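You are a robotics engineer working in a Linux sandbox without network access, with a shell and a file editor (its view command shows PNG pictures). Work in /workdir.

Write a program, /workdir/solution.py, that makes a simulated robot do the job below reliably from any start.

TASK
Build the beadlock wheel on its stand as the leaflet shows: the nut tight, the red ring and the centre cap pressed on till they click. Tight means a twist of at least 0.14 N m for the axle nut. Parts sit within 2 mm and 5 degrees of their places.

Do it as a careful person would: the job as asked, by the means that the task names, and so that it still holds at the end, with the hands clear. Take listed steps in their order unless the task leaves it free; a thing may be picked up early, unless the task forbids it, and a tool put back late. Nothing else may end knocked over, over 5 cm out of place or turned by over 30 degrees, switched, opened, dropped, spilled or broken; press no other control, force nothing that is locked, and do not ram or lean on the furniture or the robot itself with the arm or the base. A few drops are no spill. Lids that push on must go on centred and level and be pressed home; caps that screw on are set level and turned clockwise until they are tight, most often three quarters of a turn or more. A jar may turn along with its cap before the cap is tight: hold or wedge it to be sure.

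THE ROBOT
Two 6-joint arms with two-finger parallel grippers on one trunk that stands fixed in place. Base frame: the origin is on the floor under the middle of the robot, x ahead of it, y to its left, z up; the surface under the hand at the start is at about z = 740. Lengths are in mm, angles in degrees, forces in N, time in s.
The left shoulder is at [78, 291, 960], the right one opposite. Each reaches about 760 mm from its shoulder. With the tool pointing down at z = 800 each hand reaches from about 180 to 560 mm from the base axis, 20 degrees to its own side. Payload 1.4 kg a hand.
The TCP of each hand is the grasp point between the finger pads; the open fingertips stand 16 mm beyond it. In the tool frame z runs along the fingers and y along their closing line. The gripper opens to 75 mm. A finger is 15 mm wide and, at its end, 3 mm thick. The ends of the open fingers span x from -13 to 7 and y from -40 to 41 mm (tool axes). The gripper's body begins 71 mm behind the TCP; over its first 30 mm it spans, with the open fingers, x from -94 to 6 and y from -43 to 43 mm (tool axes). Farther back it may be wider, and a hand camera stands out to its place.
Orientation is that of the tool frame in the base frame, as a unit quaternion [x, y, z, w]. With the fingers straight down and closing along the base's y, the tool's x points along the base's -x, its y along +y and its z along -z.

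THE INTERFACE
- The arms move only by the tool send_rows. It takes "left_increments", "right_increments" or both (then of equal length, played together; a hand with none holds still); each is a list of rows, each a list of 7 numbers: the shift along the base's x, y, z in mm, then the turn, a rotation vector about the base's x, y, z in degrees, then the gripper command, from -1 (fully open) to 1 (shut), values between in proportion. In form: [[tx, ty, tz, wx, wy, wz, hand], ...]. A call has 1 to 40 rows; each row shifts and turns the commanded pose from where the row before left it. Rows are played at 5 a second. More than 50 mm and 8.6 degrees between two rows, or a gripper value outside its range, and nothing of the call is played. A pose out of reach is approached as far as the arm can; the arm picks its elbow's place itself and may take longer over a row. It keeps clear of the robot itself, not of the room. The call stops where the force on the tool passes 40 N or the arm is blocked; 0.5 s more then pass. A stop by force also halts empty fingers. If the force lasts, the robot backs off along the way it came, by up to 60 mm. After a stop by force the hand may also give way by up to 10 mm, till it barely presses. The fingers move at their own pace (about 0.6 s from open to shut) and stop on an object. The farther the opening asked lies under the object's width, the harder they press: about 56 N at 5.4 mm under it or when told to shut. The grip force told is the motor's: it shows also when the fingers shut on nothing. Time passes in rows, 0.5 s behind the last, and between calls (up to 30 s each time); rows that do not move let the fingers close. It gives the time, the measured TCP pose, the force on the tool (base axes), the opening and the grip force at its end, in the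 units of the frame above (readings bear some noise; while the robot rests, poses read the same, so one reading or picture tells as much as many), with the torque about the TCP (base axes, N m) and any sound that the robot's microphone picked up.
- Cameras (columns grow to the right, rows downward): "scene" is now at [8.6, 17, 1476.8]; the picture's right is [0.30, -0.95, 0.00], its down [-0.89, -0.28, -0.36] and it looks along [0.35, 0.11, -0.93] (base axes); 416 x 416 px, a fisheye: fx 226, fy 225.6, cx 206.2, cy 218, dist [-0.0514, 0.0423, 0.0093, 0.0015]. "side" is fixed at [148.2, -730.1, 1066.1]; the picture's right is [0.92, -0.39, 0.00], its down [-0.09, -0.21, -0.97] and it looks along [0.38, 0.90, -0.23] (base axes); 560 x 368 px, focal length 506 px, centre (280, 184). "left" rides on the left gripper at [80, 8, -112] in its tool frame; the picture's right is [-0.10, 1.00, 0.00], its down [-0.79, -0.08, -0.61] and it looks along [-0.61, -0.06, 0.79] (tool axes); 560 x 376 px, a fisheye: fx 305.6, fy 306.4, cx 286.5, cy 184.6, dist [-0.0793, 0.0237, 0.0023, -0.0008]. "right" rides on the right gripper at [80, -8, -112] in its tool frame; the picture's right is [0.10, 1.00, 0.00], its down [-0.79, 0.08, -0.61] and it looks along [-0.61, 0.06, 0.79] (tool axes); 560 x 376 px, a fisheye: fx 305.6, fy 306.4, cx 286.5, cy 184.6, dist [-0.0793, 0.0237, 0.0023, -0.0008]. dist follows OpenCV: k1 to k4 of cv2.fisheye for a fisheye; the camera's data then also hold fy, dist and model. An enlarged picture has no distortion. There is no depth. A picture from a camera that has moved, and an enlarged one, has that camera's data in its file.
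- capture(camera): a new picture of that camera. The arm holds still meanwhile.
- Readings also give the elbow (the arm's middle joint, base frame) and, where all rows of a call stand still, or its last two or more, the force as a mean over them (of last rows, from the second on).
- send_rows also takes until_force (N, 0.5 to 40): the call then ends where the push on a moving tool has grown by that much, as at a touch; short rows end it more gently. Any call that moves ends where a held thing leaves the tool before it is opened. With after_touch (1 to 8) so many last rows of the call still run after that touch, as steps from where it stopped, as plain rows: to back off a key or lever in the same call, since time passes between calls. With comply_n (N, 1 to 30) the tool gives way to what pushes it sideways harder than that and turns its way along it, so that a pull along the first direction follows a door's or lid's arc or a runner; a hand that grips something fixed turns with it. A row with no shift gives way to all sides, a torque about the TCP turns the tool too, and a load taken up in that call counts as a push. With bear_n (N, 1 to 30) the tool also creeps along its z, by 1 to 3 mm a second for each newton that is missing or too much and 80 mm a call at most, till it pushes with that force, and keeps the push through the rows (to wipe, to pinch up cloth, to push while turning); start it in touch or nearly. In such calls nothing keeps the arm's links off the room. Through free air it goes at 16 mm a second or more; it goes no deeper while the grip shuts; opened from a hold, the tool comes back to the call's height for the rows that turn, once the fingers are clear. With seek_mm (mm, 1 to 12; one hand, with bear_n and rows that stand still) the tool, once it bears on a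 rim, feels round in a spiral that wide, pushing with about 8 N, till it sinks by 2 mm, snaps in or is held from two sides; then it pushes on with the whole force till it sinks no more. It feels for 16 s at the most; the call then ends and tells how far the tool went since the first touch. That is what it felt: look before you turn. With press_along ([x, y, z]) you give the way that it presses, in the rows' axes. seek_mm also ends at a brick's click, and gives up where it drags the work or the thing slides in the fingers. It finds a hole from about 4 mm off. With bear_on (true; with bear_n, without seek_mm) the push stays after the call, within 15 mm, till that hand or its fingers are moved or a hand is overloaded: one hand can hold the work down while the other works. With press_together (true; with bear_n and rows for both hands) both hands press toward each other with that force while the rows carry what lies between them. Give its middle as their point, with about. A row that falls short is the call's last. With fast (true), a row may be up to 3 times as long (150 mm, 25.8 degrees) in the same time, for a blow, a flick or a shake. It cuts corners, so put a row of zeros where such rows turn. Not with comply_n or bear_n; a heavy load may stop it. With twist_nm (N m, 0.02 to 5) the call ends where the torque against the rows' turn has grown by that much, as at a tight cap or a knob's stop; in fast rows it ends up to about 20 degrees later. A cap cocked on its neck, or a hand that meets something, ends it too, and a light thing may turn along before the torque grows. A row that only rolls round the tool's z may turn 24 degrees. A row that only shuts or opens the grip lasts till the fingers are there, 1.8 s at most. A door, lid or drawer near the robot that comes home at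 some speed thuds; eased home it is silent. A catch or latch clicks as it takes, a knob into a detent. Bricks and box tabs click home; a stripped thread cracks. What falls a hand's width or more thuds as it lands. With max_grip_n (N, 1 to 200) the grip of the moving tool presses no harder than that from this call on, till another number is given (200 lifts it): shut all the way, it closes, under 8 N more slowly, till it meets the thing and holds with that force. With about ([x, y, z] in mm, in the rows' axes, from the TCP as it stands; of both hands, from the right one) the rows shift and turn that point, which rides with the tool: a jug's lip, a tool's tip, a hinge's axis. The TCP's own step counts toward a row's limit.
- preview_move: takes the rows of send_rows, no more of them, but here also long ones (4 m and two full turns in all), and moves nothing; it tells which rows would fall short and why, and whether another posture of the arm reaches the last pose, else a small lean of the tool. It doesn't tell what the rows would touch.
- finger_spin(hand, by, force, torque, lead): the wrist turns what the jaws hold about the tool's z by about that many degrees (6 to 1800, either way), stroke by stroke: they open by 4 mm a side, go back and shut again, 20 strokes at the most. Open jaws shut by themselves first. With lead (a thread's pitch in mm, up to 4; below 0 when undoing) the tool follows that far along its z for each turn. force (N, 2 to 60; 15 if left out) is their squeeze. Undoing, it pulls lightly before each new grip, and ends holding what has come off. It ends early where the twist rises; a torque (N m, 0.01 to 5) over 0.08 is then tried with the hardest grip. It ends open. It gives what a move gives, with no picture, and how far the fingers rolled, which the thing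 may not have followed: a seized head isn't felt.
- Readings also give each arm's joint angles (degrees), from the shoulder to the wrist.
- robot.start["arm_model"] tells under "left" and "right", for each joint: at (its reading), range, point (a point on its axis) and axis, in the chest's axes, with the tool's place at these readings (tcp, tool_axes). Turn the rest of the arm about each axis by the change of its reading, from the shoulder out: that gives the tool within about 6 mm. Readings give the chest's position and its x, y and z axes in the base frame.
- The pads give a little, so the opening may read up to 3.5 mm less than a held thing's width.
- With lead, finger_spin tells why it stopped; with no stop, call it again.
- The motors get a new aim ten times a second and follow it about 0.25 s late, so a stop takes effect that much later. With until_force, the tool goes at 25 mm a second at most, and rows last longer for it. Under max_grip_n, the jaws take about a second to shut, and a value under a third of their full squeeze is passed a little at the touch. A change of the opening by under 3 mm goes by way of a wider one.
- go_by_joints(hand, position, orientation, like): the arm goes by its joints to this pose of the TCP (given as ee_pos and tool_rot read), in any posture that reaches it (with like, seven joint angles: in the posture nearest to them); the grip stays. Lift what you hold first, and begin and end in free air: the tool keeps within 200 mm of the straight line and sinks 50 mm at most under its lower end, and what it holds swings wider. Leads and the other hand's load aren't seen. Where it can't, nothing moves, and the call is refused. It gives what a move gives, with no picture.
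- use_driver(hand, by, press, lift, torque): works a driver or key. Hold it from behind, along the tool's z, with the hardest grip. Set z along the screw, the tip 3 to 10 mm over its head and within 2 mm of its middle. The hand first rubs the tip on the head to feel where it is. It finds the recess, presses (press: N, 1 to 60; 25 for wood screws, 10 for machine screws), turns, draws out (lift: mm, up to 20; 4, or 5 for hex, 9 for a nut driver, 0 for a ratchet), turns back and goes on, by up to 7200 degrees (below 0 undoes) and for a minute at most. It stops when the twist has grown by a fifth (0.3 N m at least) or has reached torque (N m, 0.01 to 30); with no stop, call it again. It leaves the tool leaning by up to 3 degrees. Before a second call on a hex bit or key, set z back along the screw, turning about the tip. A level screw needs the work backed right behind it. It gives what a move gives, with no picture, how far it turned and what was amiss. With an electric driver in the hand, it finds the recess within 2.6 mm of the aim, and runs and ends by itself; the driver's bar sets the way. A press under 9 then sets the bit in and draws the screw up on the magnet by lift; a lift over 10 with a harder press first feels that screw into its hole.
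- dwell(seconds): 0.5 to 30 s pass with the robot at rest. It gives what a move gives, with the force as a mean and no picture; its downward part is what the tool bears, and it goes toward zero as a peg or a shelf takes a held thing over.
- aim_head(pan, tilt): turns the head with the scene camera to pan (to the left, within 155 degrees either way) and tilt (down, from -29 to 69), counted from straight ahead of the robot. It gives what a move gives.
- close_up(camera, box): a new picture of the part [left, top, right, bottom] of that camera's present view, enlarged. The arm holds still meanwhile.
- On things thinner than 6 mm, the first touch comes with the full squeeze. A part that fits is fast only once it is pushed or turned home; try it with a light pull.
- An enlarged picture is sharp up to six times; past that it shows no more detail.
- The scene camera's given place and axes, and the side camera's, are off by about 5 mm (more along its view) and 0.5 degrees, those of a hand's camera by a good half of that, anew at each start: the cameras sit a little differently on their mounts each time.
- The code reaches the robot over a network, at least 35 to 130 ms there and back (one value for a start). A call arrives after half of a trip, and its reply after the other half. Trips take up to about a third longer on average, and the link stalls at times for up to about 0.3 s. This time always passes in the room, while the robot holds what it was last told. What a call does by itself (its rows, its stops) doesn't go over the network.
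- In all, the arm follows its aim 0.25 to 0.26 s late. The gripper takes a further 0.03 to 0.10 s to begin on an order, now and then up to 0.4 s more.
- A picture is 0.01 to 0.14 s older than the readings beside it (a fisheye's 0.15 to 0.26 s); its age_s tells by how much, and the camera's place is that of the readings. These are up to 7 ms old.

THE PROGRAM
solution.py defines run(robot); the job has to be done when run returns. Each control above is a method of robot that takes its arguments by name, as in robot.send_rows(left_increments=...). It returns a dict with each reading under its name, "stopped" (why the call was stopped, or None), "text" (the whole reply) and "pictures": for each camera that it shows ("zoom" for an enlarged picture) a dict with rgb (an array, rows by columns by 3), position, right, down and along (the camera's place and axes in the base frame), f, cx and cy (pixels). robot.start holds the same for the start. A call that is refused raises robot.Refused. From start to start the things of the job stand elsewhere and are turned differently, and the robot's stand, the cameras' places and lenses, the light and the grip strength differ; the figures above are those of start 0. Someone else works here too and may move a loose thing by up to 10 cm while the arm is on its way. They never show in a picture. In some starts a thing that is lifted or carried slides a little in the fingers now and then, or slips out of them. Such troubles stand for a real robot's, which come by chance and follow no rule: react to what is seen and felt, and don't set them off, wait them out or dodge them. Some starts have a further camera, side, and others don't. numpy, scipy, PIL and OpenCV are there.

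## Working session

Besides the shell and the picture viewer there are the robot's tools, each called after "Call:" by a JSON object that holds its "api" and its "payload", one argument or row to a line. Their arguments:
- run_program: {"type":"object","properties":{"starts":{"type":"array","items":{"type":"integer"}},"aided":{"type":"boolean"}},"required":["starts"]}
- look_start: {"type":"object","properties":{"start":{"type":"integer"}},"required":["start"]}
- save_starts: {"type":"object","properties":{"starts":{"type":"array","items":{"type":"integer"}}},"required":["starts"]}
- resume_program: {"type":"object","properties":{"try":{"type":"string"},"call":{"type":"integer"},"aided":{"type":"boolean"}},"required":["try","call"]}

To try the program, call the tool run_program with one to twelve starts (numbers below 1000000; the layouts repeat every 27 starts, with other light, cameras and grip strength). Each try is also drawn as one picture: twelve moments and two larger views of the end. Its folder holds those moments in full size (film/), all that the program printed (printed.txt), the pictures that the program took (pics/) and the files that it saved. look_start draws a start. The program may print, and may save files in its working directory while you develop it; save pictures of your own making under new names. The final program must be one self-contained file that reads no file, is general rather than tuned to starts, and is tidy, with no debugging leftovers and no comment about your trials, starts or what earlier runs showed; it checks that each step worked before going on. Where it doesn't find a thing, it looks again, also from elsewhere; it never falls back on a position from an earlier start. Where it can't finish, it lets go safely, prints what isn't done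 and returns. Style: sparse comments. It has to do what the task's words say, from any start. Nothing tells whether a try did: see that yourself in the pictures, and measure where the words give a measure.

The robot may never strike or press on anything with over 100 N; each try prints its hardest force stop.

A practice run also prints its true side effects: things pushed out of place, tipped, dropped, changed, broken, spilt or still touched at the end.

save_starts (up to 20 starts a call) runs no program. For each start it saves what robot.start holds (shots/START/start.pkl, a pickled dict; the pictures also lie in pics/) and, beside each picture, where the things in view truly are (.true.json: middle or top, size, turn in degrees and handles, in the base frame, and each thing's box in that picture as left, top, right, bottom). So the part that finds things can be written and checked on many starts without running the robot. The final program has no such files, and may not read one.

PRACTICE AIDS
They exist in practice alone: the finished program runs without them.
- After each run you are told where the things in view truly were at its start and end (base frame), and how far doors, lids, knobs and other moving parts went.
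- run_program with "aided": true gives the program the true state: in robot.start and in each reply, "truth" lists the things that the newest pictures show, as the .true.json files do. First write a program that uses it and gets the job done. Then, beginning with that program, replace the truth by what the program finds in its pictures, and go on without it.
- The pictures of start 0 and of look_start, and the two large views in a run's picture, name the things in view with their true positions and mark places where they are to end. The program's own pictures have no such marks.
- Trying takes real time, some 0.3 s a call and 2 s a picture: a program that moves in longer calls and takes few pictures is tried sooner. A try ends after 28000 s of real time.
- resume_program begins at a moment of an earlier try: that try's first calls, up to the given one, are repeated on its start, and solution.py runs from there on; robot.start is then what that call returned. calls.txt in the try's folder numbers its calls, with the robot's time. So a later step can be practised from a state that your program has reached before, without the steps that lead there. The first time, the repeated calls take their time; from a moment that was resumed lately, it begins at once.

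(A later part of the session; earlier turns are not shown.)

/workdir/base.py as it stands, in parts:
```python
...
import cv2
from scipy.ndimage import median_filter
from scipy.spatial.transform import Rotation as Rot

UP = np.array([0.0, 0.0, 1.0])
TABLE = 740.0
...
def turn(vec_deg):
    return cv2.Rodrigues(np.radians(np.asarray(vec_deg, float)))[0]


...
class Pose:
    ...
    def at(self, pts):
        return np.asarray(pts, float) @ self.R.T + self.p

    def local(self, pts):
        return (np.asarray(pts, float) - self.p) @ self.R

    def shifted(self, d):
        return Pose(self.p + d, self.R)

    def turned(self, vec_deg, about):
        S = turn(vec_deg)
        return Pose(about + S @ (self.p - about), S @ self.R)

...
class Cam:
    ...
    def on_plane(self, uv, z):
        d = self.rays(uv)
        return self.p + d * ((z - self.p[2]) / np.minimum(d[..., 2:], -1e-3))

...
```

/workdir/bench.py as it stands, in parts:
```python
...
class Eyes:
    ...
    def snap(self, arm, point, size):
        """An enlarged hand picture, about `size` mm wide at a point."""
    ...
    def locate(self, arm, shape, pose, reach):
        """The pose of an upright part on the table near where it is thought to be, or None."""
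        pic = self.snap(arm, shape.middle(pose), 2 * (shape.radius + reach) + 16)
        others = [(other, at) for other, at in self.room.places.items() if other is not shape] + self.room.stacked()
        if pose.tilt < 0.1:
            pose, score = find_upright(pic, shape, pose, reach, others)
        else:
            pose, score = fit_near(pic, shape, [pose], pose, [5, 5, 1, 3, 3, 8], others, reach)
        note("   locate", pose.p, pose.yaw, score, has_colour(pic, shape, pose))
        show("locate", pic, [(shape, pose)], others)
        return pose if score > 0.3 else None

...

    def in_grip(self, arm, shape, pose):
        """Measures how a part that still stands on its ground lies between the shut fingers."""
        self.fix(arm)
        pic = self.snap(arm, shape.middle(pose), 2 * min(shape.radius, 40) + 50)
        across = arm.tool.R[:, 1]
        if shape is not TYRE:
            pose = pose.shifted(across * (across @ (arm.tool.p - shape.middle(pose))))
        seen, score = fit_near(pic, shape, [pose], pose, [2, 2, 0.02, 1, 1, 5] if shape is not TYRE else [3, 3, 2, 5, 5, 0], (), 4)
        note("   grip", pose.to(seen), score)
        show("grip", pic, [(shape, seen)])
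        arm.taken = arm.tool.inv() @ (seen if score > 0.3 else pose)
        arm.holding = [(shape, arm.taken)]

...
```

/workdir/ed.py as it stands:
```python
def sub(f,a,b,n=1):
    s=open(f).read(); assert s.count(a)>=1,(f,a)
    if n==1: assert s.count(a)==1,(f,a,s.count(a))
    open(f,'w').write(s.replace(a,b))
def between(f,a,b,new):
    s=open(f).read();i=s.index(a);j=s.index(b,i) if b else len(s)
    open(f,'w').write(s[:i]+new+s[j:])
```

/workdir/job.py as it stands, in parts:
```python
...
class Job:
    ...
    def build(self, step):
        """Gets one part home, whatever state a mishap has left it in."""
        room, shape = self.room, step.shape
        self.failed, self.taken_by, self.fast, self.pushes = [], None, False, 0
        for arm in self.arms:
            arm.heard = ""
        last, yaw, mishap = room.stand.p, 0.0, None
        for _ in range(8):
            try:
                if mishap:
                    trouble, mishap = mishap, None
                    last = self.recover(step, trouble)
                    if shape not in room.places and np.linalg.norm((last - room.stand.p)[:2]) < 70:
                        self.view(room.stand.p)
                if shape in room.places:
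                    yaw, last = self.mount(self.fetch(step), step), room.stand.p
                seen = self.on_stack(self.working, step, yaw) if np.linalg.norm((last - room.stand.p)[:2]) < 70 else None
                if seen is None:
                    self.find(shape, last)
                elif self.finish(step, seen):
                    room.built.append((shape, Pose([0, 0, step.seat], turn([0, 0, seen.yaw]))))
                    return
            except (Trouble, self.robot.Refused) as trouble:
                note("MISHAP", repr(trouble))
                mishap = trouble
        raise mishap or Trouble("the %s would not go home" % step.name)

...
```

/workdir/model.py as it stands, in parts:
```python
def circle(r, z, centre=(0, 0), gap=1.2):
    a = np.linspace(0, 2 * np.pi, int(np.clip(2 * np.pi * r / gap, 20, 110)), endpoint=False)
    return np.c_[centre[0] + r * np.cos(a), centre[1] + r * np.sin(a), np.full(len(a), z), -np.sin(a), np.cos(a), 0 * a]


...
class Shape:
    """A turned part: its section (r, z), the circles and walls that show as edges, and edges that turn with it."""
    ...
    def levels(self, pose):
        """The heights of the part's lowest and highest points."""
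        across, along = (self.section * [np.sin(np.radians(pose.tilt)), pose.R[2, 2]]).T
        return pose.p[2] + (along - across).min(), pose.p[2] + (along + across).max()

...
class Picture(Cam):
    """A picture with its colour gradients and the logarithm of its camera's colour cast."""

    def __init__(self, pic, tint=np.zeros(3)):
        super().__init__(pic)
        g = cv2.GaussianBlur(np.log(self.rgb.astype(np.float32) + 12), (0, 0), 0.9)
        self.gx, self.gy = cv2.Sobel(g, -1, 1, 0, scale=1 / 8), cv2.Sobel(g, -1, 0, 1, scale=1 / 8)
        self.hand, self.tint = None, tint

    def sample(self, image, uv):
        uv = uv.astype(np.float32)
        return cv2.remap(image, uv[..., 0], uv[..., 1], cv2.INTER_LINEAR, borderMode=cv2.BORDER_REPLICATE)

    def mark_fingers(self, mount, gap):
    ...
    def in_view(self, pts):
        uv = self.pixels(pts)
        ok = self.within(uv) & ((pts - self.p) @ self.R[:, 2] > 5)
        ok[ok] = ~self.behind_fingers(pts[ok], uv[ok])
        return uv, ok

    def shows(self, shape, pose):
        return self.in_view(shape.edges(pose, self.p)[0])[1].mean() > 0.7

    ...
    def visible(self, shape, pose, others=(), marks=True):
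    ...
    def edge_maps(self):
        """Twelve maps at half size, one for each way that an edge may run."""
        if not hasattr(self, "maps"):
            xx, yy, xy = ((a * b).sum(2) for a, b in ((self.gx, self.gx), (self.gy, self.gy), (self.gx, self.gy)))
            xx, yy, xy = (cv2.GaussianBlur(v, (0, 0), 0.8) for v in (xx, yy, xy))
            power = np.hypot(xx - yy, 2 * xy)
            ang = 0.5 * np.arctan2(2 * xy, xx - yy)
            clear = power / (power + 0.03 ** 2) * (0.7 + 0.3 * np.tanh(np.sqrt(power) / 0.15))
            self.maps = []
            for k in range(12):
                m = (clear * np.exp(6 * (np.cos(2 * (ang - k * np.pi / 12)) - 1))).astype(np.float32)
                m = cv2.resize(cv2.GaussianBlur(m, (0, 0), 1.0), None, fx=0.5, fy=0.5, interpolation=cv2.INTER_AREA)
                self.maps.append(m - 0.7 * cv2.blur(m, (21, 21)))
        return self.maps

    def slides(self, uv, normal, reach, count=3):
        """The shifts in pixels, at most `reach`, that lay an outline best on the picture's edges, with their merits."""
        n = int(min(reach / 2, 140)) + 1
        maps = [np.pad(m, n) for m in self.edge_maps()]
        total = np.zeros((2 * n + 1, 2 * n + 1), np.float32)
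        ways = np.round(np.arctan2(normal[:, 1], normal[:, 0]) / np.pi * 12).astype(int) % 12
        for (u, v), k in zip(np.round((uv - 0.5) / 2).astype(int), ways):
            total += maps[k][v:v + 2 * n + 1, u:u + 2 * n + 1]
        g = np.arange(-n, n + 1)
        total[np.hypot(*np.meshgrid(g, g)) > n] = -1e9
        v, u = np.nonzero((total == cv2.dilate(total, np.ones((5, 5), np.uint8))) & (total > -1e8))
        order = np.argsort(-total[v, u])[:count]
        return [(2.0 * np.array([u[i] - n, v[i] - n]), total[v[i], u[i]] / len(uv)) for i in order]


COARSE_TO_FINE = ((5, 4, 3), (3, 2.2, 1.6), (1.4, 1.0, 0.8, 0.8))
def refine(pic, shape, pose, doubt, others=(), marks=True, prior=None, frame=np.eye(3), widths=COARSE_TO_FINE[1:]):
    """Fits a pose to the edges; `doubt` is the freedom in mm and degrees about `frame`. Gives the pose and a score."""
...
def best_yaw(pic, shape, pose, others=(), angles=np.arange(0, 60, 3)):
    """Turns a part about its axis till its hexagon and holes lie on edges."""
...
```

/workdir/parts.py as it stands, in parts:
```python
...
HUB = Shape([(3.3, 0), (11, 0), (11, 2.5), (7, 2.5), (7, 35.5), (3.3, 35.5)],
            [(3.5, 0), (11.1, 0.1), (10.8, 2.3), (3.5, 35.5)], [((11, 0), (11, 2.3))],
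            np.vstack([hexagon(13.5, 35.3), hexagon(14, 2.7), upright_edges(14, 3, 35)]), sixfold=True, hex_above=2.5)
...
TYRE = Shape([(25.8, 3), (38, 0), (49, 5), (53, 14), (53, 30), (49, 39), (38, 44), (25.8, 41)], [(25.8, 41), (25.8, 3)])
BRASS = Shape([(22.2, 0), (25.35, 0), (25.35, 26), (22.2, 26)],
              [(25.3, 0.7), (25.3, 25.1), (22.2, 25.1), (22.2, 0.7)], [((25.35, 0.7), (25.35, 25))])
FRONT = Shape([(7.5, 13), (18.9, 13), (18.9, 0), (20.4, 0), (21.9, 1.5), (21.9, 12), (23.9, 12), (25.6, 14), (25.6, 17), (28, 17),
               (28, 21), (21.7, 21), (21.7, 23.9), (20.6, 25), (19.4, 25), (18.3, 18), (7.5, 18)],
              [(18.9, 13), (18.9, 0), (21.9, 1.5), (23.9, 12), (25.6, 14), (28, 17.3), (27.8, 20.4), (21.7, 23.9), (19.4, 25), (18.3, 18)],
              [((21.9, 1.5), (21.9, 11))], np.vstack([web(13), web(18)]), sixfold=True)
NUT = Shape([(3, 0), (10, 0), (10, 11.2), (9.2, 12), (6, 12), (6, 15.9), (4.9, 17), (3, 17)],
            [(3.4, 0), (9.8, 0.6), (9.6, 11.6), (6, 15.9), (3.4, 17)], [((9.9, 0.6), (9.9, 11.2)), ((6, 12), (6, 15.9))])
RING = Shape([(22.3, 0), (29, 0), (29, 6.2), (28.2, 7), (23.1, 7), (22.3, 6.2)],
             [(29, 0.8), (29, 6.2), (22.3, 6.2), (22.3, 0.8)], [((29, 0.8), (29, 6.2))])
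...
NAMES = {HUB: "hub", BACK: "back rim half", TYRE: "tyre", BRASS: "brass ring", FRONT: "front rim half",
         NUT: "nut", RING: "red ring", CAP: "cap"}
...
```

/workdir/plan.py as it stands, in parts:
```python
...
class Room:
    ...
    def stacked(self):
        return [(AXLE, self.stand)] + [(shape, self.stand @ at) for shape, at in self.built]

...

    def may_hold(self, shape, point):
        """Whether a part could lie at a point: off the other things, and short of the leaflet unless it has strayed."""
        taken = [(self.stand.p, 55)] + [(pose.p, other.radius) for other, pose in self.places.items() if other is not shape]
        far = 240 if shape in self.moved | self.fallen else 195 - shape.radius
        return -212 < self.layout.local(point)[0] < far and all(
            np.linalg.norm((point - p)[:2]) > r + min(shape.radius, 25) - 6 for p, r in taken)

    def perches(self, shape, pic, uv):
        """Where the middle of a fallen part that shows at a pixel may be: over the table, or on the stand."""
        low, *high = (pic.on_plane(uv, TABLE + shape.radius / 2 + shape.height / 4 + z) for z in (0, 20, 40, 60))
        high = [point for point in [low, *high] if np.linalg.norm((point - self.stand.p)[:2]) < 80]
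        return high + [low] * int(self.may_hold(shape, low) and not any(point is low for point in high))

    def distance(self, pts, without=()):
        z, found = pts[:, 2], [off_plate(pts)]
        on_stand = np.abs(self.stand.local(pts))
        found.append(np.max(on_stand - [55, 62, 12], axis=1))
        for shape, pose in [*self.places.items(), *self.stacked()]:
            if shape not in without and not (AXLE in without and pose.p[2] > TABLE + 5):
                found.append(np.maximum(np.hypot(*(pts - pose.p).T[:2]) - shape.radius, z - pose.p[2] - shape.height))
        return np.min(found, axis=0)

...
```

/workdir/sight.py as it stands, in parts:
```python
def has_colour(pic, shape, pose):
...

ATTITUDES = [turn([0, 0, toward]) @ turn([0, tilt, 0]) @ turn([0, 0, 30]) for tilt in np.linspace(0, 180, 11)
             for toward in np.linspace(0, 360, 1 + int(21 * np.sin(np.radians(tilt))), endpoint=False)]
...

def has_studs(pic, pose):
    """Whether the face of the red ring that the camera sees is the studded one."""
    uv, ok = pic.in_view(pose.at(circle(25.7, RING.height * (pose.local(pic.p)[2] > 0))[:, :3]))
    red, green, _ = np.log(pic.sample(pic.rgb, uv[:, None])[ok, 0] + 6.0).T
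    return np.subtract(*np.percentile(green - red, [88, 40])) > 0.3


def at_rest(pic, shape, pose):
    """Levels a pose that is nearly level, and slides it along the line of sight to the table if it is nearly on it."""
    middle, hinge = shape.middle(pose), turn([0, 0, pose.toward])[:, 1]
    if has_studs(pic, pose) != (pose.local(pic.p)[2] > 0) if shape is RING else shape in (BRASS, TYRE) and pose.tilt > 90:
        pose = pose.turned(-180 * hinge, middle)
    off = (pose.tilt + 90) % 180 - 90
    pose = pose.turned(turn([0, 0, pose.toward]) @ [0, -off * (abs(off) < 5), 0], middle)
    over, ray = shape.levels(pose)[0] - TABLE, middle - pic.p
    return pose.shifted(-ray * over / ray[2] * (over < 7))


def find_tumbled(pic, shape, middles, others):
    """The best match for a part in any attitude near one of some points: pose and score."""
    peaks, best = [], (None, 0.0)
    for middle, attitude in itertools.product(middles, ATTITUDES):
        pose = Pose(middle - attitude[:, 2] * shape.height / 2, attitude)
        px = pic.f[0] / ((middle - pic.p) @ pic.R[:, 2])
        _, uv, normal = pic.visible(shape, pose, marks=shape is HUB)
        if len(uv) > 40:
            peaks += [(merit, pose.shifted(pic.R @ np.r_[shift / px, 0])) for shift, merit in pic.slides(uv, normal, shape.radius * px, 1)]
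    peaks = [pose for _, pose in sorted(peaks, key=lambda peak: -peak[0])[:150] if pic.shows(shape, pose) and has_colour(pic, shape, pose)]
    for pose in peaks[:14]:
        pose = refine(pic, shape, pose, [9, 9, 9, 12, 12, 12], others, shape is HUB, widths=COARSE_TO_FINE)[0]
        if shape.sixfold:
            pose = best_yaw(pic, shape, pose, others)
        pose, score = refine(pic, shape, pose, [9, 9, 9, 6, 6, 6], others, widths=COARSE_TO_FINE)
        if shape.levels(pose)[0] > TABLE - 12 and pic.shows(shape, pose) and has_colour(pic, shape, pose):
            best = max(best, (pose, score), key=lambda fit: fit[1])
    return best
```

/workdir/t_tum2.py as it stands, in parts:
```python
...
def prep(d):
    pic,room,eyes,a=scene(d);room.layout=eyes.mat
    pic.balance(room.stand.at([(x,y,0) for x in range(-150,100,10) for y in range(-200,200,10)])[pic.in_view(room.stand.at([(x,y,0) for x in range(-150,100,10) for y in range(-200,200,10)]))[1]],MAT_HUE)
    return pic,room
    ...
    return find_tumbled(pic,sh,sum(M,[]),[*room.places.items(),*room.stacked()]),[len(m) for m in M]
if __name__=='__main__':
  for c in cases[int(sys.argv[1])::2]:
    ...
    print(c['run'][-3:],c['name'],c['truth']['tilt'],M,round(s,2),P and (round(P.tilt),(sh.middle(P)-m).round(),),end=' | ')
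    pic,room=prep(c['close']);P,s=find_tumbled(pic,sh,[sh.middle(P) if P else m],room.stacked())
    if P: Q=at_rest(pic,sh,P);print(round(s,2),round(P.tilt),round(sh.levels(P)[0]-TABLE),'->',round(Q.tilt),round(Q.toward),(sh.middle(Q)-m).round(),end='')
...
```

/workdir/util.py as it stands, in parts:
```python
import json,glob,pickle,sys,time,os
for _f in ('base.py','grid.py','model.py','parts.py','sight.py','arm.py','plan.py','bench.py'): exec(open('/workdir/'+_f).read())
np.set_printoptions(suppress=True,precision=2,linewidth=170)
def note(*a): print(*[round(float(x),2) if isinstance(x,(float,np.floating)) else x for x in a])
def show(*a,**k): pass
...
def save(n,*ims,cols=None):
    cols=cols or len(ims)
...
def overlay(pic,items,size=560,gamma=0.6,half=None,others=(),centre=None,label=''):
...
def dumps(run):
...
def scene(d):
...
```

View /workdir/v/a.png

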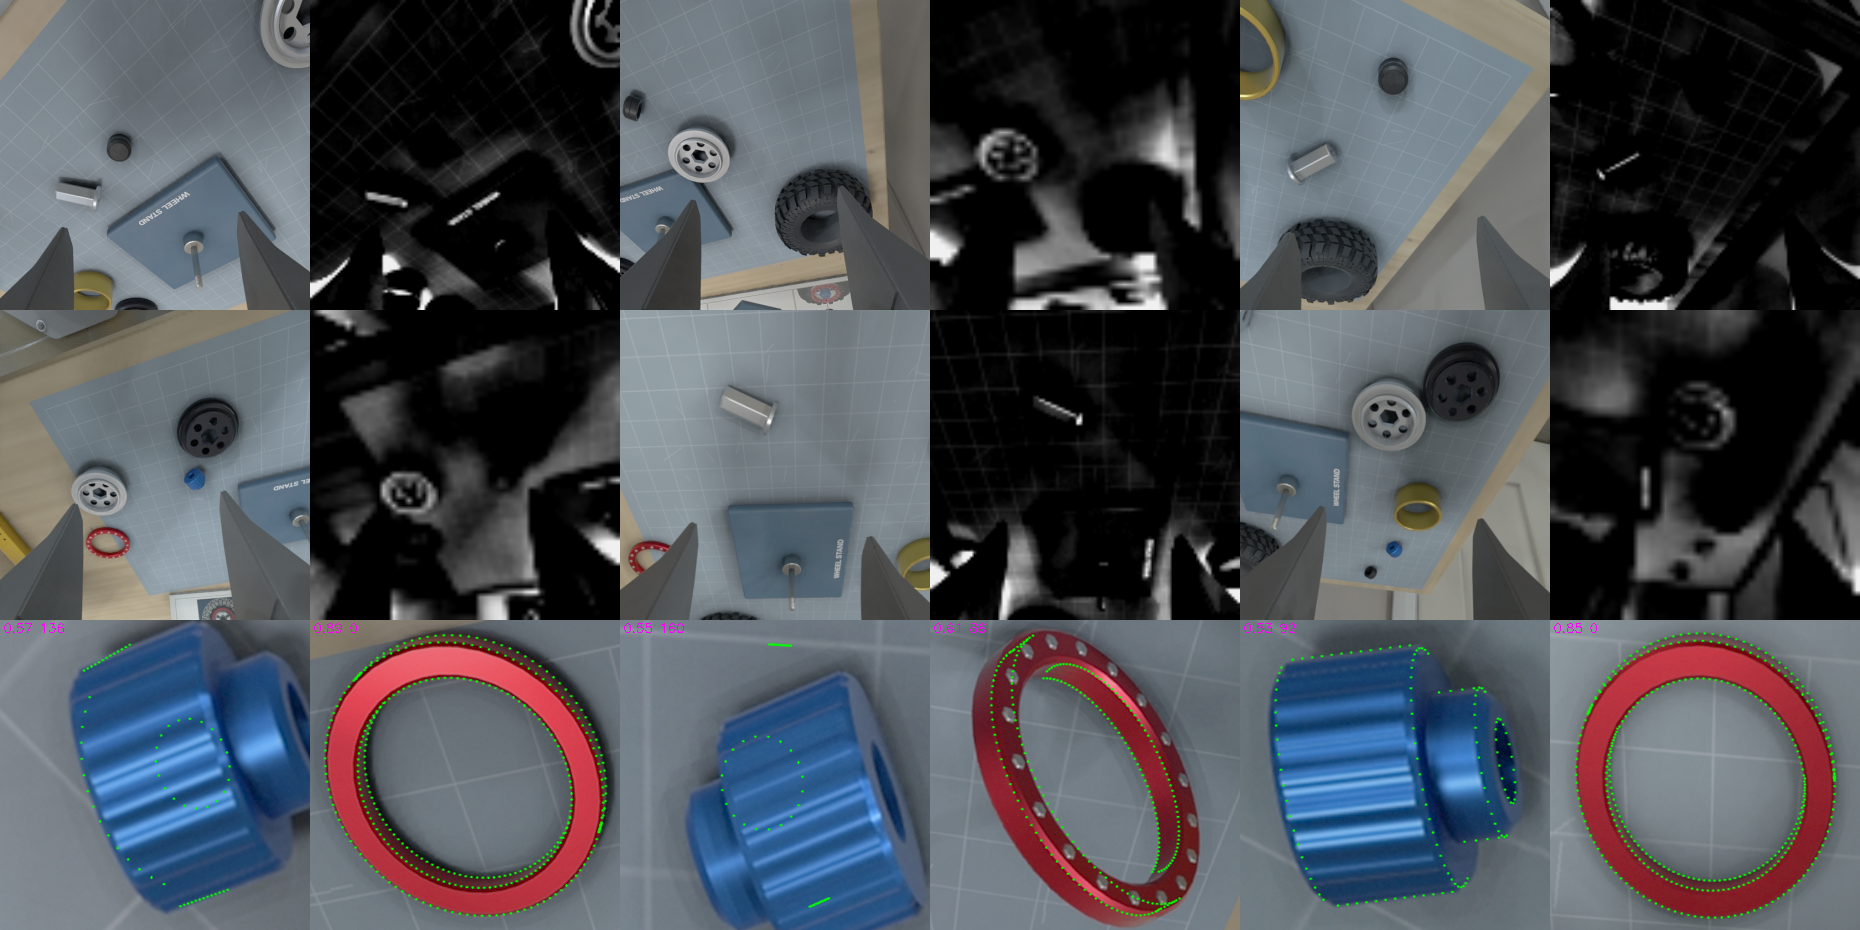

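```bash
cd /workdir && python3 - <<'E'
from ed import *
sub('base.py','from scipy.ndimage import median_filter\n','')
between('plan.py','    def perches(','    def distance(','')
sub('parts.py','NUT = Shape([(3, 0), (10, 0), (10, 11.2)','NUT = Shape([(3, 0), (9.2, 0), (10, 0.8), (10, 11.2)')
sub('parts.py','RING = Shape([(22.3, 0), (29, 0), (29, 6.2)','RING = Shape([(22.3, 0.8), (23.1, 0), (28.2, 0), (29, 0.8), (29, 6.2)')
sub('model.py','''                self.maps.append(m - 0.7 * cv2.blur(m, (21, 21)))''','''                self.maps.append(np.pad(m - 0.7 * cv2.blur(m, (21, 21)), self.MARGIN))''')
sub('model.py','''        n = int(min(reach / 2, 140)) + 1
        maps = [np.pad(m, n) for m in self.edge_maps()]
''','''        n, maps = min(int(reach / 2) + 1, self.MARGIN), self.edge_maps()
''')
sub('model.py','np.round((uv - 0.5) / 2).astype(int), ways)','np.round((uv - 0.5) / 2).astype(int) + self.MARGIN - n, ways)')
sub('model.py','''colour cast."""

    def __init__(self, pic, tint''','''colour cast."""

    MARGIN = 141

    def __init__(self, pic, tint''')
between('sight.py','ATTITUDES = ','def has_studs','''def attitudes(shape, middles, tilts=range(0, 181, 18)):
    """Poses of a part about some middles, leaning every way by each of some tilts."""
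    turns = [turn([0, 0, toward]) @ turn([0, tilt, 0]) @ turn([0, 0, 30]) for tilt in tilts
             for toward in np.linspace(0, 360, 1 + int(21 * np.sin(np.radians(tilt))), endpoint=False)]
    return [Pose(middle - R[:, 2] * shape.height / 2, R) for middle in middles for R in turns]


''')
sub('sight.py','[88, 40])) > 0.3','[88, 40])) > 0.7')
between('sight.py','def find_tumbled',None,'''def find_tumbled(pic, shape, guesses, reach, room):
    """The best match for a part that may lie askew, within `reach` of one of some poses: pose and score."""
    peaks, tried, best, others = [], [], (None, 0.0), room.besides(shape)

    def likely(pose):
        middle = shape.middle(pose)
        return ((room.may_hold(shape, middle) or room.by_stand(middle, 85)) and shape.levels(pose)[0] > TABLE - 12
                and pic.shows(shape, pose) and has_colour(pic, shape, pose))

    for pose in guesses:
        middle = shape.middle(pose)
        if pic.in_view(middle[None])[1][0]:
            px = pic.f[0] / ((middle - pic.p) @ pic.R[:, 2])
            _, uv, normal = pic.visible(shape, pose, marks=shape is HUB)
            if len(uv) > 40:
                peaks += [(merit, pose.shifted(pic.R @ np.r_[shift / px, 0])) for shift, merit in pic.slides(uv, normal, reach * px, 2)]
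    for _, pose in sorted(peaks, key=lambda peak: -peak[0])[:1000]:
        if len(tried) < 20 and sum(np.linalg.norm(shape.middle(pose) - p) < shape.radius for p in tried) < 8 and likely(pose):
            tried.append(shape.middle(pose))
            pose = refine(pic, shape, pose, [9, 9, 9, 12, 12, 12], others, shape is HUB, widths=COARSE_TO_FINE)[0]
            if shape.sixfold:
                pose = best_yaw(pic, shape, pose, others)
            pose, score = refine(pic, shape, pose, [9, 9, 9, 6, 6, 6], others, widths=COARSE_TO_FINE)
            if score > best[1] and likely(pose):
                best = pose, score
    return best
''')
sub('plan.py','''    def may_hold(''','''    def besides(self, shape):
        return [(other, pose) for other, pose in self.places.items() if other is not shape] + self.stacked()

    def by_stand(self, point, reach):
        return np.linalg.norm((point - self.stand.p)[:2]) < reach

    def may_hold(''')
sub('bench.py','''        others = [(other, at) for other, at in self.room.places.items() if other is not shape] + self.room.stacked()
''','''        others = self.room.besides(shape)
''')
sub('job.py','np.linalg.norm((last - room.stand.p)[:2]) < 70','room.by_stand(last, 70)',2)
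between('t_tum2.py','    dist=','if __name__','''    point=pic.on_plane(np.array(pic.rgb.shape[1::-1])/2,TABLE)
    grid=[point+[x,y,0] for x in range(-120,121,40) for y in range(-120,121,40) if np.hypot(x,y)<130]
    lying=[p.shifted(UP*(TABLE-sh.levels(p)[0])) for p in attitudes(sh,grid,(0,{HUB:97,FRONT:68}.get(sh,90),180))]
    return find_tumbled(pic,sh,lying,28,room),[]
''')
sub('t_tum2.py',"pic,room=prep(c['close']);P,s=find_tumbled(pic,sh,[sh.middle(P) if P else m],room.stacked())","pic,_=prep(c['close']);P,s=find_tumbled(pic,sh,attitudes(sh,[m]),10,room)")
E
(OMP_NUM_THREADS=1 python3 t_tum2.py 0 > o0.txt 2>&1 & OMP_NUM_THREADS=1 python3 t_tum2.py 1 > o1.txt 2>&1; wait); cat o0.txt o1.txt | sed 's/array//g' | sort -k2,2 -k1,1
```

```text
219 back rim half 180 [] 0.6 (180, ([ 5., -2., -3.])) | 0.53 180 -2 -> 180 -139 [ 3. -3. -0.]  5s 
219 back rim half 180 [] 0.62 (179, ([ 6., -2., -4.])) | 0.55 180 -1 -> 180 31 [ 4. -3. -0.]  5s 
219 back rim half 180 [] 0.63 (180, ([ 4., -3., -2.])) | 0.54 180 -2 -> 180 65 [ 3. -3. -0.]  5s 
223 back rim half 180 [] 0.59 (179, ([ 2.,  1., -2.])) | 0.53 180 0 -> 180 166 [ 2.  1. -0.]  5s 
223 back rim half 180 [] 0.59 (179, ([ 3.,  1., -2.])) | 0.55 180 -1 -> 180 166 [ 1.  1. -0.]  6s 
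223 back rim half 180 [] 0.62 (179, ([ 3.,  1., -3.])) | 0.54 180 -1 -> 180 172 [ 2.  1. -0.]  5s 
230 back rim half 180 [] 0.58 (179, ([-6.,  4., -2.])) | 0.55 180 -1 -> 180 108 [-7.  5. -0.]  6s 
230 back rim half 180 [] 0.63 (180, ([-6.,  4., -2.])) | 0.55 179 0 -> 180 119 [-7.  5. -0.]  5s 
230 back rim half 180 [] 0.65 (180, ([-7.,  5., -1.])) | 0.57 179 0 -> 180 -66 [-7.  5. -0.]  6s 
219 brass ring 90 [] 0.69 (90, ([ 3., -3.,  2.])) | 0.64 91 1 -> 89 -72 [ 4. -3. -0.]  3s 
219 brass ring 90 [] 0.69 (91, ([ 3., -4., -0.])) | 0.58 91 2 -> 89 -72 [ 4. -3. -0.]  3s 
219 brass ring 90 [] 0.7 (91, ([ 3., -4.,  1.])) | 0.63 91 2 -> 89 -72 [ 4. -3. -0.]  3s 
223 brass ring 90 [] 0.66 (89, ([-2.,  4.,  3.])) | 0.63 91 4 -> 89 -105 [ 0.  4. -0.]  3s 
223 brass ring 90 [] 0.66 (89, ([-2.,  5.,  2.])) | 0.62 91 2 -> 89 76 [-0.  4. -0.]  3s 
223 brass ring 90 [] 0.75 (90, ([-1.,  4.,  1.])) | 0.75 90 1 -> 90 -104 [ 0.  4. -1.]  3s 
230 brass ring 90 [] 0.65 (91, ([-7.,  5.,  1.])) | 0.62 91 1 -> 89 -100 [-6.  5. -0.]  3s 
230 brass ring 90 [] 0.65 (92, ([-6.,  5., -1.])) | 0.71 90 1 -> 90 80 [-6.  5. -1.]  3s 
230 brass ring 90 [] 0.66 (92, ([-7.,  4.,  0.])) | 0.6 89 2 -> 89 -100 [-6.  5. -0.]  3s 
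219 cap 90 [] 0.54 (89, ([ 4., -2.,  1.])) | 0.69 90 -1 -> 90 -134 [ 4. -3. -0.]  2s 
219 cap 90 [] 0.59 (93, ([ 6., -4., -6.])) | 0.56 91 -1 -> 91 -133 [ 4. -3. -0.]  2s 
219 cap 90 [] 0.63 (90, ([ 2., -3.,  2.])) | 0.65 90 -1 -> 90 -133 [ 4. -3. -0.]  2s 
223 cap 90 [] 0.67 (93, ([ 5.,  1., -5.])) | 0.59 90 1 -> 90 91 [ 2.  3. -0.]  2s 
223 cap 90 [] 0.7 (89, ([ 4.,  1., -4.])) | 0.65 90 0 -> 90 91 [ 1.  2. -0.]  2s 
223 cap 90 [] 0.74 (89, ([ 6.,  2., -5.])) | 0.65 91 -4 -> 91 90 [ 2.  2. -0.]  2s 
230 cap 180 [] 0.83 (177, ([-6.,  4., -3.])) | 0.69 179 -2 -> 180 168 [-8.  5.  1.]  2s 
230 cap 180 [] 0.86 (177, ([-5.,  5., -4.])) | 0.66 179 -3 -> 180 -1 [-8.  5.  0.]  2s 
230 cap 180 [] 0.88 (177, ([-4.,  5., -5.])) | 0.67 180 -3 -> 180 -45 [-8.  5.  0.]  2s 
219 front rim half 0 [] 0.69 (5, ([ 5., -3., -2.])) | 0.81 0 0 -> 0 -40 [ 4. -3. -0.]  6s 
219 front rim half 0 [] 0.71 (1, ([ 5., -3., -3.])) | 0.78 0 -1 -> 0 -62 [ 4. -3. -0.]  6s 
219 front rim half 0 [] 0.72 (0, ([ 5., -4., -2.])) | 0.82 0 0 -> 0 -69 [ 4. -3. -0.]  5s 
223 front rim half 0 [] 0.42 (6, ([ 3., 10., -9.])) | 0.67 0 0 -> 0 118 [-1.  4. -0.]  6s 
223 front rim half 0 [] 0.55 (1, ([ 1.,  7., -6.])) | 0.74 0 0 -> 0 -4 [-1.  4. -0.]  5s 
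223 front rim half 0 [] 0.66 (1, ([-0.,  5., -3.])) | 0.73 0 -1 -> 0 -118 [-1.  4. -0.]  6s 
230 front rim half 0 [] 0.62 (5, ([-5.,  1., -5.])) | 0.78 0 0 -> 0 -29 [-6.  4. -0.]  6s 
230 front rim half 0 [] 0.7 (0, ([-6.,  4., -1.])) | 0.76 0 -1 -> 0 -75 [-6.  4. -0.]  6s 
230 front rim half 0 [] 0.7 (1, ([-6.,  2., -3.])) | 0.79 0 0 -> 0 176 [-6.  4. -0.]  6s 
219 hub 97 [] 0.56 (90, ([4., 0., 5.])) | 0.62 98 0 -> 98 -139 [ 6. -3.  0.]  4s 
219 hub 97 [] 0.66 (95, ([ 6., -5., -6.])) | 0.61 95 -3 -> 95 -141 [ 4. -3.  1.]  4s 
219 hub 97 [] 0.72 (98, ([ 6., -4., -2.])) | 0.58 99 -3 -> 99 -138 [ 4. -2.  1.]  4s 
223 hub 97 [] 0.64 (97, ([-4.,  3., -2.])) | 0.58 99 -2 -> 99 -69 [-4.  3.  1.]  4s 
223 hub 97 [] 0.68 (103, ([-6.,  2.,  5.])) | 0.58 100 2 -> 100 -68 [-4.  3.  1.]  4s 
223 hub 97 [] 0.71 (99, ([-4.,  3.,  2.])) | 0.66 97 2 -> 97 -70 [-3.  3.  0.]  4s 
230 hub 97 [] 0.7 (95, ([-6.,  6., -1.])) | 0.54 98 -7 -> 98 94 [-7.  6.  0.]  5s 
230 hub 97 [] 0.71 (102, ([-9.,  6.,  2.])) | 0.58 95 0 -> 95 95 [-8.  6.  0.]  4s 
230 hub 97 [] 0.72 (94, ([-7.,  7.,  1.])) | 0.58 95 0 -> 95 95 [-7.  7.  1.]  4s 
219 nut 90 [] 0.48 (91, ([ 5., -1., -5.])) | 0.52 93 -1 -> 93 156 [ 4. -2.  0.]  2s 
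219 nut 90 [] 0.49 (90, ([ 5., -2., -2.])) | 0.51 88 -1 -> 88 158 [ 4. -3.  0.]  2s 
219 nut 90 [] 0.57 (162, ([ 1., -7.,  4.])) | 0.55 89 1 -> 89 158 [ 4. -2.  0.]  2s 
223 nut 90 [] 0.53 (89, ([ 2.,  2., -2.])) | 0.48 95 11 -> 95 82 [-7.  4. 11.]  2s 
223 nut 90 [] 0.57 (87, ([ 2.,  2., -2.])) | 0.48 92 -5 -> 92 84 [1. 2. 0.]  2s 
223 nut 90 [] 0.57 (90, ([ 2.,  2., -3.])) | 0.54 93 -1 -> 93 85 [1. 2. 0.]  2s 
230 nut 90 [] 0.45 (83, ([-6.,  5., -1.])) | 0.51 93 -4 -> 93 -19 [-7.  5.  0.]  2s 
230 nut 90 [] 0.46 (87, ([-14.,  -5.,  19.])) | 0.58 91 3 -> 91 -19 [-7.  5.  0.]  2s 
230 nut 90 [] 0.51 (92, ([-5.,  7., -4.])) | 0.54 91 3 -> 91 -19 [-7.  5.  0.]  2s 
219 red ring 180 [] 0.67 (178, ([ 5., -4., -2.])) | 0.9 180 -1 -> 180 -1 [ 4. -3.  1.]  3s 
219 red ring 180 [] 0.73 (177, ([ 5., -4., -0.])) | 0.89 0 -1 -> 180 -147 [ 4. -3.  0.]  3s 
219 red ring 180 [] 0.82 (179, ([ 5., -4., -2.])) | 0.87 180 -2 -> 180 121 [ 4. -3.  1.]  3s 
223 red ring 180 [] 0.78 (178, ([-2.,  5., -3.])) | 0.84 180 -2 -> 180 -151 [-3.  4.  0.]  2s 
223 red ring 180 [] 0.85 (178, ([-1.,  6., -5.])) | 0.81 179 -3 -> 180 69 [-3.  4.  0.]  3s 
223 red ring 180 [] 0.86 (179, ([-2.,  4., -2.])) | 0.85 0 -2 -> 180 132 [-3.  4.  0.]  3s 
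230 red ring 90 [] 0.79 (90, ([-6.,  7., -2.])) | 0.52 86 -11 -> 94 -174 [-9.  5.  0.]  3s 
230 red ring 90 [] 0.81 (90, ([-6.,  7., -2.])) | 0.53 86 -10 -> 94 -174 [-9.  5.  0.]  3s 
230 red ring 90 [] 0.84 (90, ([-6.,  7., -2.])) | 0.82 90 -1 -> 90 -171 [-8.  6.  0.]  3s 
```

```bash
cd /workdir && python3 - <<'E'
from ed import *
between('sight.py','def at_rest','def find_tumbled','''def at_rest(pic, shape, pose, room):
    """Levels a pose that is nearly level, and slides it along the line of sight to the table unless it is up on the stand."""
    middle = shape.middle(pose)
    if has_studs(pic, pose) != (pose.local(pic.p)[2] > 0) if shape is RING else shape in (BRASS, TYRE) and pose.tilt > 90:
        pose = pose.turned(180 * pose.R[:, 0], middle)
    off = (pose.tilt + 90) % 180 - 90
    pose = pose.turned(turn([0, 0, pose.toward]) @ [0, -off * (abs(off) < 5), 0], middle)
    over, ray = shape.levels(pose)[0] - TABLE, middle - pic.p
    return pose if over > 7 and room.by_stand(middle, 80) else pose.shifted(-ray * over / ray[2])


''')
sub('bench.py','''    def in_grip(''','''    def look_for_fallen(self, arm, shape, point):
        """Searches the table and the stand round a point for a part that may lie in any attitude."""
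        room = self.room
        wide = self.snap(arm, point, 190 + 2 * shape.radius)
        grid = [point + [x, y, 0] for x, y in itertools.product(range(-120, 121, 40), repeat=2) if np.hypot(x, y) < 130]
        lying = attitudes(shape, grid, (0, {HUB: 97, FRONT: 68}.get(shape, 90), 180))
        fits = [find_tumbled(wide, shape, [pose.shifted(UP * (TABLE - shape.levels(pose)[0])) for pose in lying], 28, room)]
        if room.by_stand(point, 110):
            perches = room.stand.at(list(itertools.product((-30, 30), (-30, 30), (25, 50, 75))))
            fits.append(find_tumbled(wide, shape, attitudes(shape, perches), 45, room))
        for pose, score in sorted(fits, key=lambda fit: -fit[1]):
            note("fallen", point, pose and shape.middle(pose), pose and pose.tilt, score)
            if score > 0.35:
                pic = self.snap(arm, shape.middle(pose), 2 * shape.radius + 80)
                pose, score = find_tumbled(pic, shape, [pose, *attitudes(shape, [shape.middle(pose)])], 10, room)
                note("   close", pose and shape.middle(pose), pose and pose.tilt, score)
                if score > 0.42:
                    show("fallen", pic, [(shape, pose)], room.besides(shape))
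                    return at_rest(pic, shape, pose, room)
        return None

    def in_grip(''')
E
cat > t_tum4.py <<'E'
from t_tum2 import *
import util
ims=[]
def both(pic,room,sh):
    room.fallen.add(sh)
    a=wide(pic,room,sh)[0]
    perches = room.stand.at(list(itertools.product((-30, 30), (-30, 30), (25, 50, 75))))
    t=time.time();b=find_tumbled(pic, sh, attitudes(sh, perches), 45, room)
    return a,b,time.time()-t
if __name__=='__main__':
  k=int(sys.argv[1])
  for run in [['047_start219','047_start222','047_start226'],['047_start221','047_start224','047_start230']][k]:
    D=dumps(run)
    for n,st in enumerate(NAMES):
        # an empty hand with the stack in view, before the part is mounted
        C=[]
        for d in D:
            if len(d['built'])==n and not d['holding'] and d['f']<1000 and d['mat'] and NAMES[st] in d['places']:
                pic,room,_,_=scene(d)
                C.append((pic.in_view(room.stand.at(circle(50,50)[:,:3]))[1].mean(),d))
        if not C: continue
        v,d=max(C,key=lambda c:c[0]);pic,room=prep(d)
        room.places[copy.copy(st)]=room.places.pop(st)
        a,b,t=both(pic,room,st)
        print(run,NAMES[st],round(v,1),[(round(s,2),P and room.stand.local(st.middle(P)).round().tolist(),P and round(P.tilt)) for P,s in(a,b)],round(t),flush=True)
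        P,s=max((a,b),key=lambda f:f[1])
        if s>.33: ims.append(overlay(pic,[(st,P)],size=310,half=90,others=room.besides(st),label='%s %.2f'%(NAMES[st],s)))
  save('ab'[k],*ims,cols=6)
E
(OMP_NUM_THREADS=1 python3 t_tum4.py 0 > o0.txt 2>&1 & OMP_NUM_THREADS=1 python3 t_tum4.py 1 > o1.txt 2>&1; wait); cat o0.txt o1.txt | sort -k2,2; python3 mont.py v/c.png 1 1 v/a.png v/b.png
```

```text
047_start219 back rim half 1.0 [(0.28, [34.0, -89.0, 49.0], 104), (0.35, [16.0, -61.0, 74.0], 163)] 10
047_start221 back rim half 1.0 [(0.3, [210.0, 55.0, 13.0], 174), (0.31, [-18.0, 87.0, 74.0], 130)] 10
047_start222 back rim half 1.0 [(0.31, [-109.0, 224.0, 42.0], 91), (0.33, [49.0, 31.0, 86.0], 174)] 11
047_start224 back rim half 1.0 [(0.24, [29.0, 73.0, 67.0], 105), (0.25, [19.0, 44.0, 95.0], 106)] 10
047_start226 back rim half 1.0 [(0.36, [7.0, -3.0, 30.0], 89), (0.29, [-21.0, 56.0, 58.0], 86)] 10
047_start230 back rim half 1.0 [(0.24, [150.0, -124.0, 45.0], 83), (0.43, [20.0, 48.0, 105.0], 152)] 10
047_start219 brass ring 1.0 [(0.0, None, None), (0.0, None, None)] 6
047_start221 brass ring 1.0 [(0.0, None, None), (0.0, None, None)] 6
047_start222 brass ring 1.0 [(0.0, None, None), (0.0, None, None)] 6
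047_start224 brass ring 1.0 [(0.0, None, None), (0.0, None, None)] 6
047_start226 brass ring 1.0 [(0.0, None, None), (0.0, None, None)] 6
047_start230 brass ring 1.0 [(0.0, None, None), (0.0, None, None)] 6
047_start219 cap 1.0 [(0.68, [75.0, 15.0, 21.0], 93), (0.73, [63.0, -38.0, 108.0], 112)] 4
047_start221 cap 1.0 [(0.67, [44.0, -57.0, 2.0], 94), (0.82, [16.0, 61.0, 32.0], 109)] 3
047_start222 cap 1.0 [(0.55, [54.0, 63.0, 12.0], 94), (0.56, [54.0, 54.0, 93.0], 32)] 3
047_start224 cap 1.0 [(0.71, [39.0, -30.0, 23.0], 85), (0.54, [0.0, 40.0, 58.0], 41)] 4
047_start226 cap 1.0 [(0.43, [61.0, -93.0, 2.0], 96), (0.66, [59.0, -58.0, 106.0], 61)] 4
047_start230 cap 1.0 [(0.54, [59.0, 25.0, 23.0], 82), (0.73, [53.0, 8.0, 45.0], 111)] 4
047_start219 front rim half 1.0 [(0.39, [189.0, -124.0, 54.0], 87), (0.39, [6.0, -7.0, 45.0], 80)] 12
047_start221 front rim half 1.0 [(0.57, [33.0, -35.0, 29.0], 84), (0.45, [40.0, 8.0, 78.0], 29)] 12
047_start222 front rim half 1.0 [(0.44, [20.0, -31.0, 23.0], 67), (0.3, [-16.0, -1.0, 62.0], 179)] 13
047_start224 front rim half 1.0 [(0.57, [42.0, 8.0, 34.0], 89), (0.43, [16.0, 15.0, 29.0], 38)] 13
047_start226 front rim half 1.0 [(0.56, [9.0, -54.0, 20.0], 88), (0.35, [3.0, -3.0, 45.0], 107)] 14
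047_start230 front rim half 1.0 [(0.32, [184.0, -125.0, 32.0], 54), (0.49, [27.0, 48.0, 91.0], 29)] 12
047_start219 hub 1.0 [(0.41, [237.0, -173.0, 13.0], 97), (0.53, [43.0, -23.0, 115.0], 76)] 7
047_start221 hub 1.0 [(0.52, [34.0, 3.0, 15.0], 90), (0.58, [52.0, 40.0, 101.0], 31)] 6
047_start222 hub 1.0 [(0.53, [230.0, 127.0, 32.0], 103), (0.43, [31.0, -3.0, 10.0], 96)] 7
047_start224 hub 1.0 [(0.43, [-1.0, 210.0, 31.0], 94), (0.46, [-6.0, 12.0, 7.0], 146)] 6
047_start226 hub 1.0 [(0.42, [192.0, -9.0, 3.0], 109), (0.42, [-21.0, 58.0, 67.0], 60)] 7
047_start230 hub 1.0 [(0.53, [-5.0, 208.0, 21.0], 97), (0.43, [6.0, -3.0, 35.0], 27)] 7
047_start219 nut 1.0 [(0.0, None, None), (0.0, None, None)] 4
047_start221 nut 1.0 [(0.0, None, None), (0.0, None, None)] 4
047_start222 nut 1.0 [(0.0, None, None), (0.0, None, None)] 4
047_start224 nut 1.0 [(0.34, [112.0, 39.0, 26.0], 103), (0.0, None, None)] 4
047_start226 nut 1.0 [(0.0, None, None), (0.0, None, None)] 4
047_start230 nut 1.0 [(0.0, None, None), (0.0, None, None)] 4
047_start219 red ring 1.0 [(0.0, None, None), (0.0, None, None)] 7
047_start221 red ring 1.0 [(0.0, None, None), (0.0, None, None)] 7
047_start222 red ring 1.0 [(0.0, None, None), (0.0, None, None)] 6
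047_start224 red ring 1.0 [(0.0, None, None), (0.0, None, None)] 7
047_start226 red ring 1.0 [(0.0, None, None), (0.0, None, None)] 7
047_start230 red ring 1.0 [(0.0, None, None), (0.0, None, None)] 6
047_start219 tyre 1.0 [(0.37, [8.0, 88.0, 74.0], 105), (0.41, [-6.0, -4.0, 32.0], 150)] 3
047_start221 tyre 1.0 [(0.37, [204.0, 130.0, 58.0], 89), (0.33, [20.0, -14.0, 69.0], 161)] 3
047_start222 tyre 1.0 [(0.77, [-7.0, -0.0, 17.0], 179), (0.59, [-5.0, 0.0, 15.0], 175)] 3
047_start224 tyre 1.0 [(0.4, [46.0, 91.0, 60.0], 88), (0.28, [-28.0, -20.0, 54.0], 124)] 3
047_start226 tyre 1.0 [(0.8, [-7.0, 1.0, 19.0], 175), (0.55, [-14.0, 3.0, 26.0], 169)] 3
047_start230 tyre 1.0 [(0.46, [40.0, 85.0, 40.0], 15), (0.49, [24.0, 34.0, 79.0], 17)] 3
```

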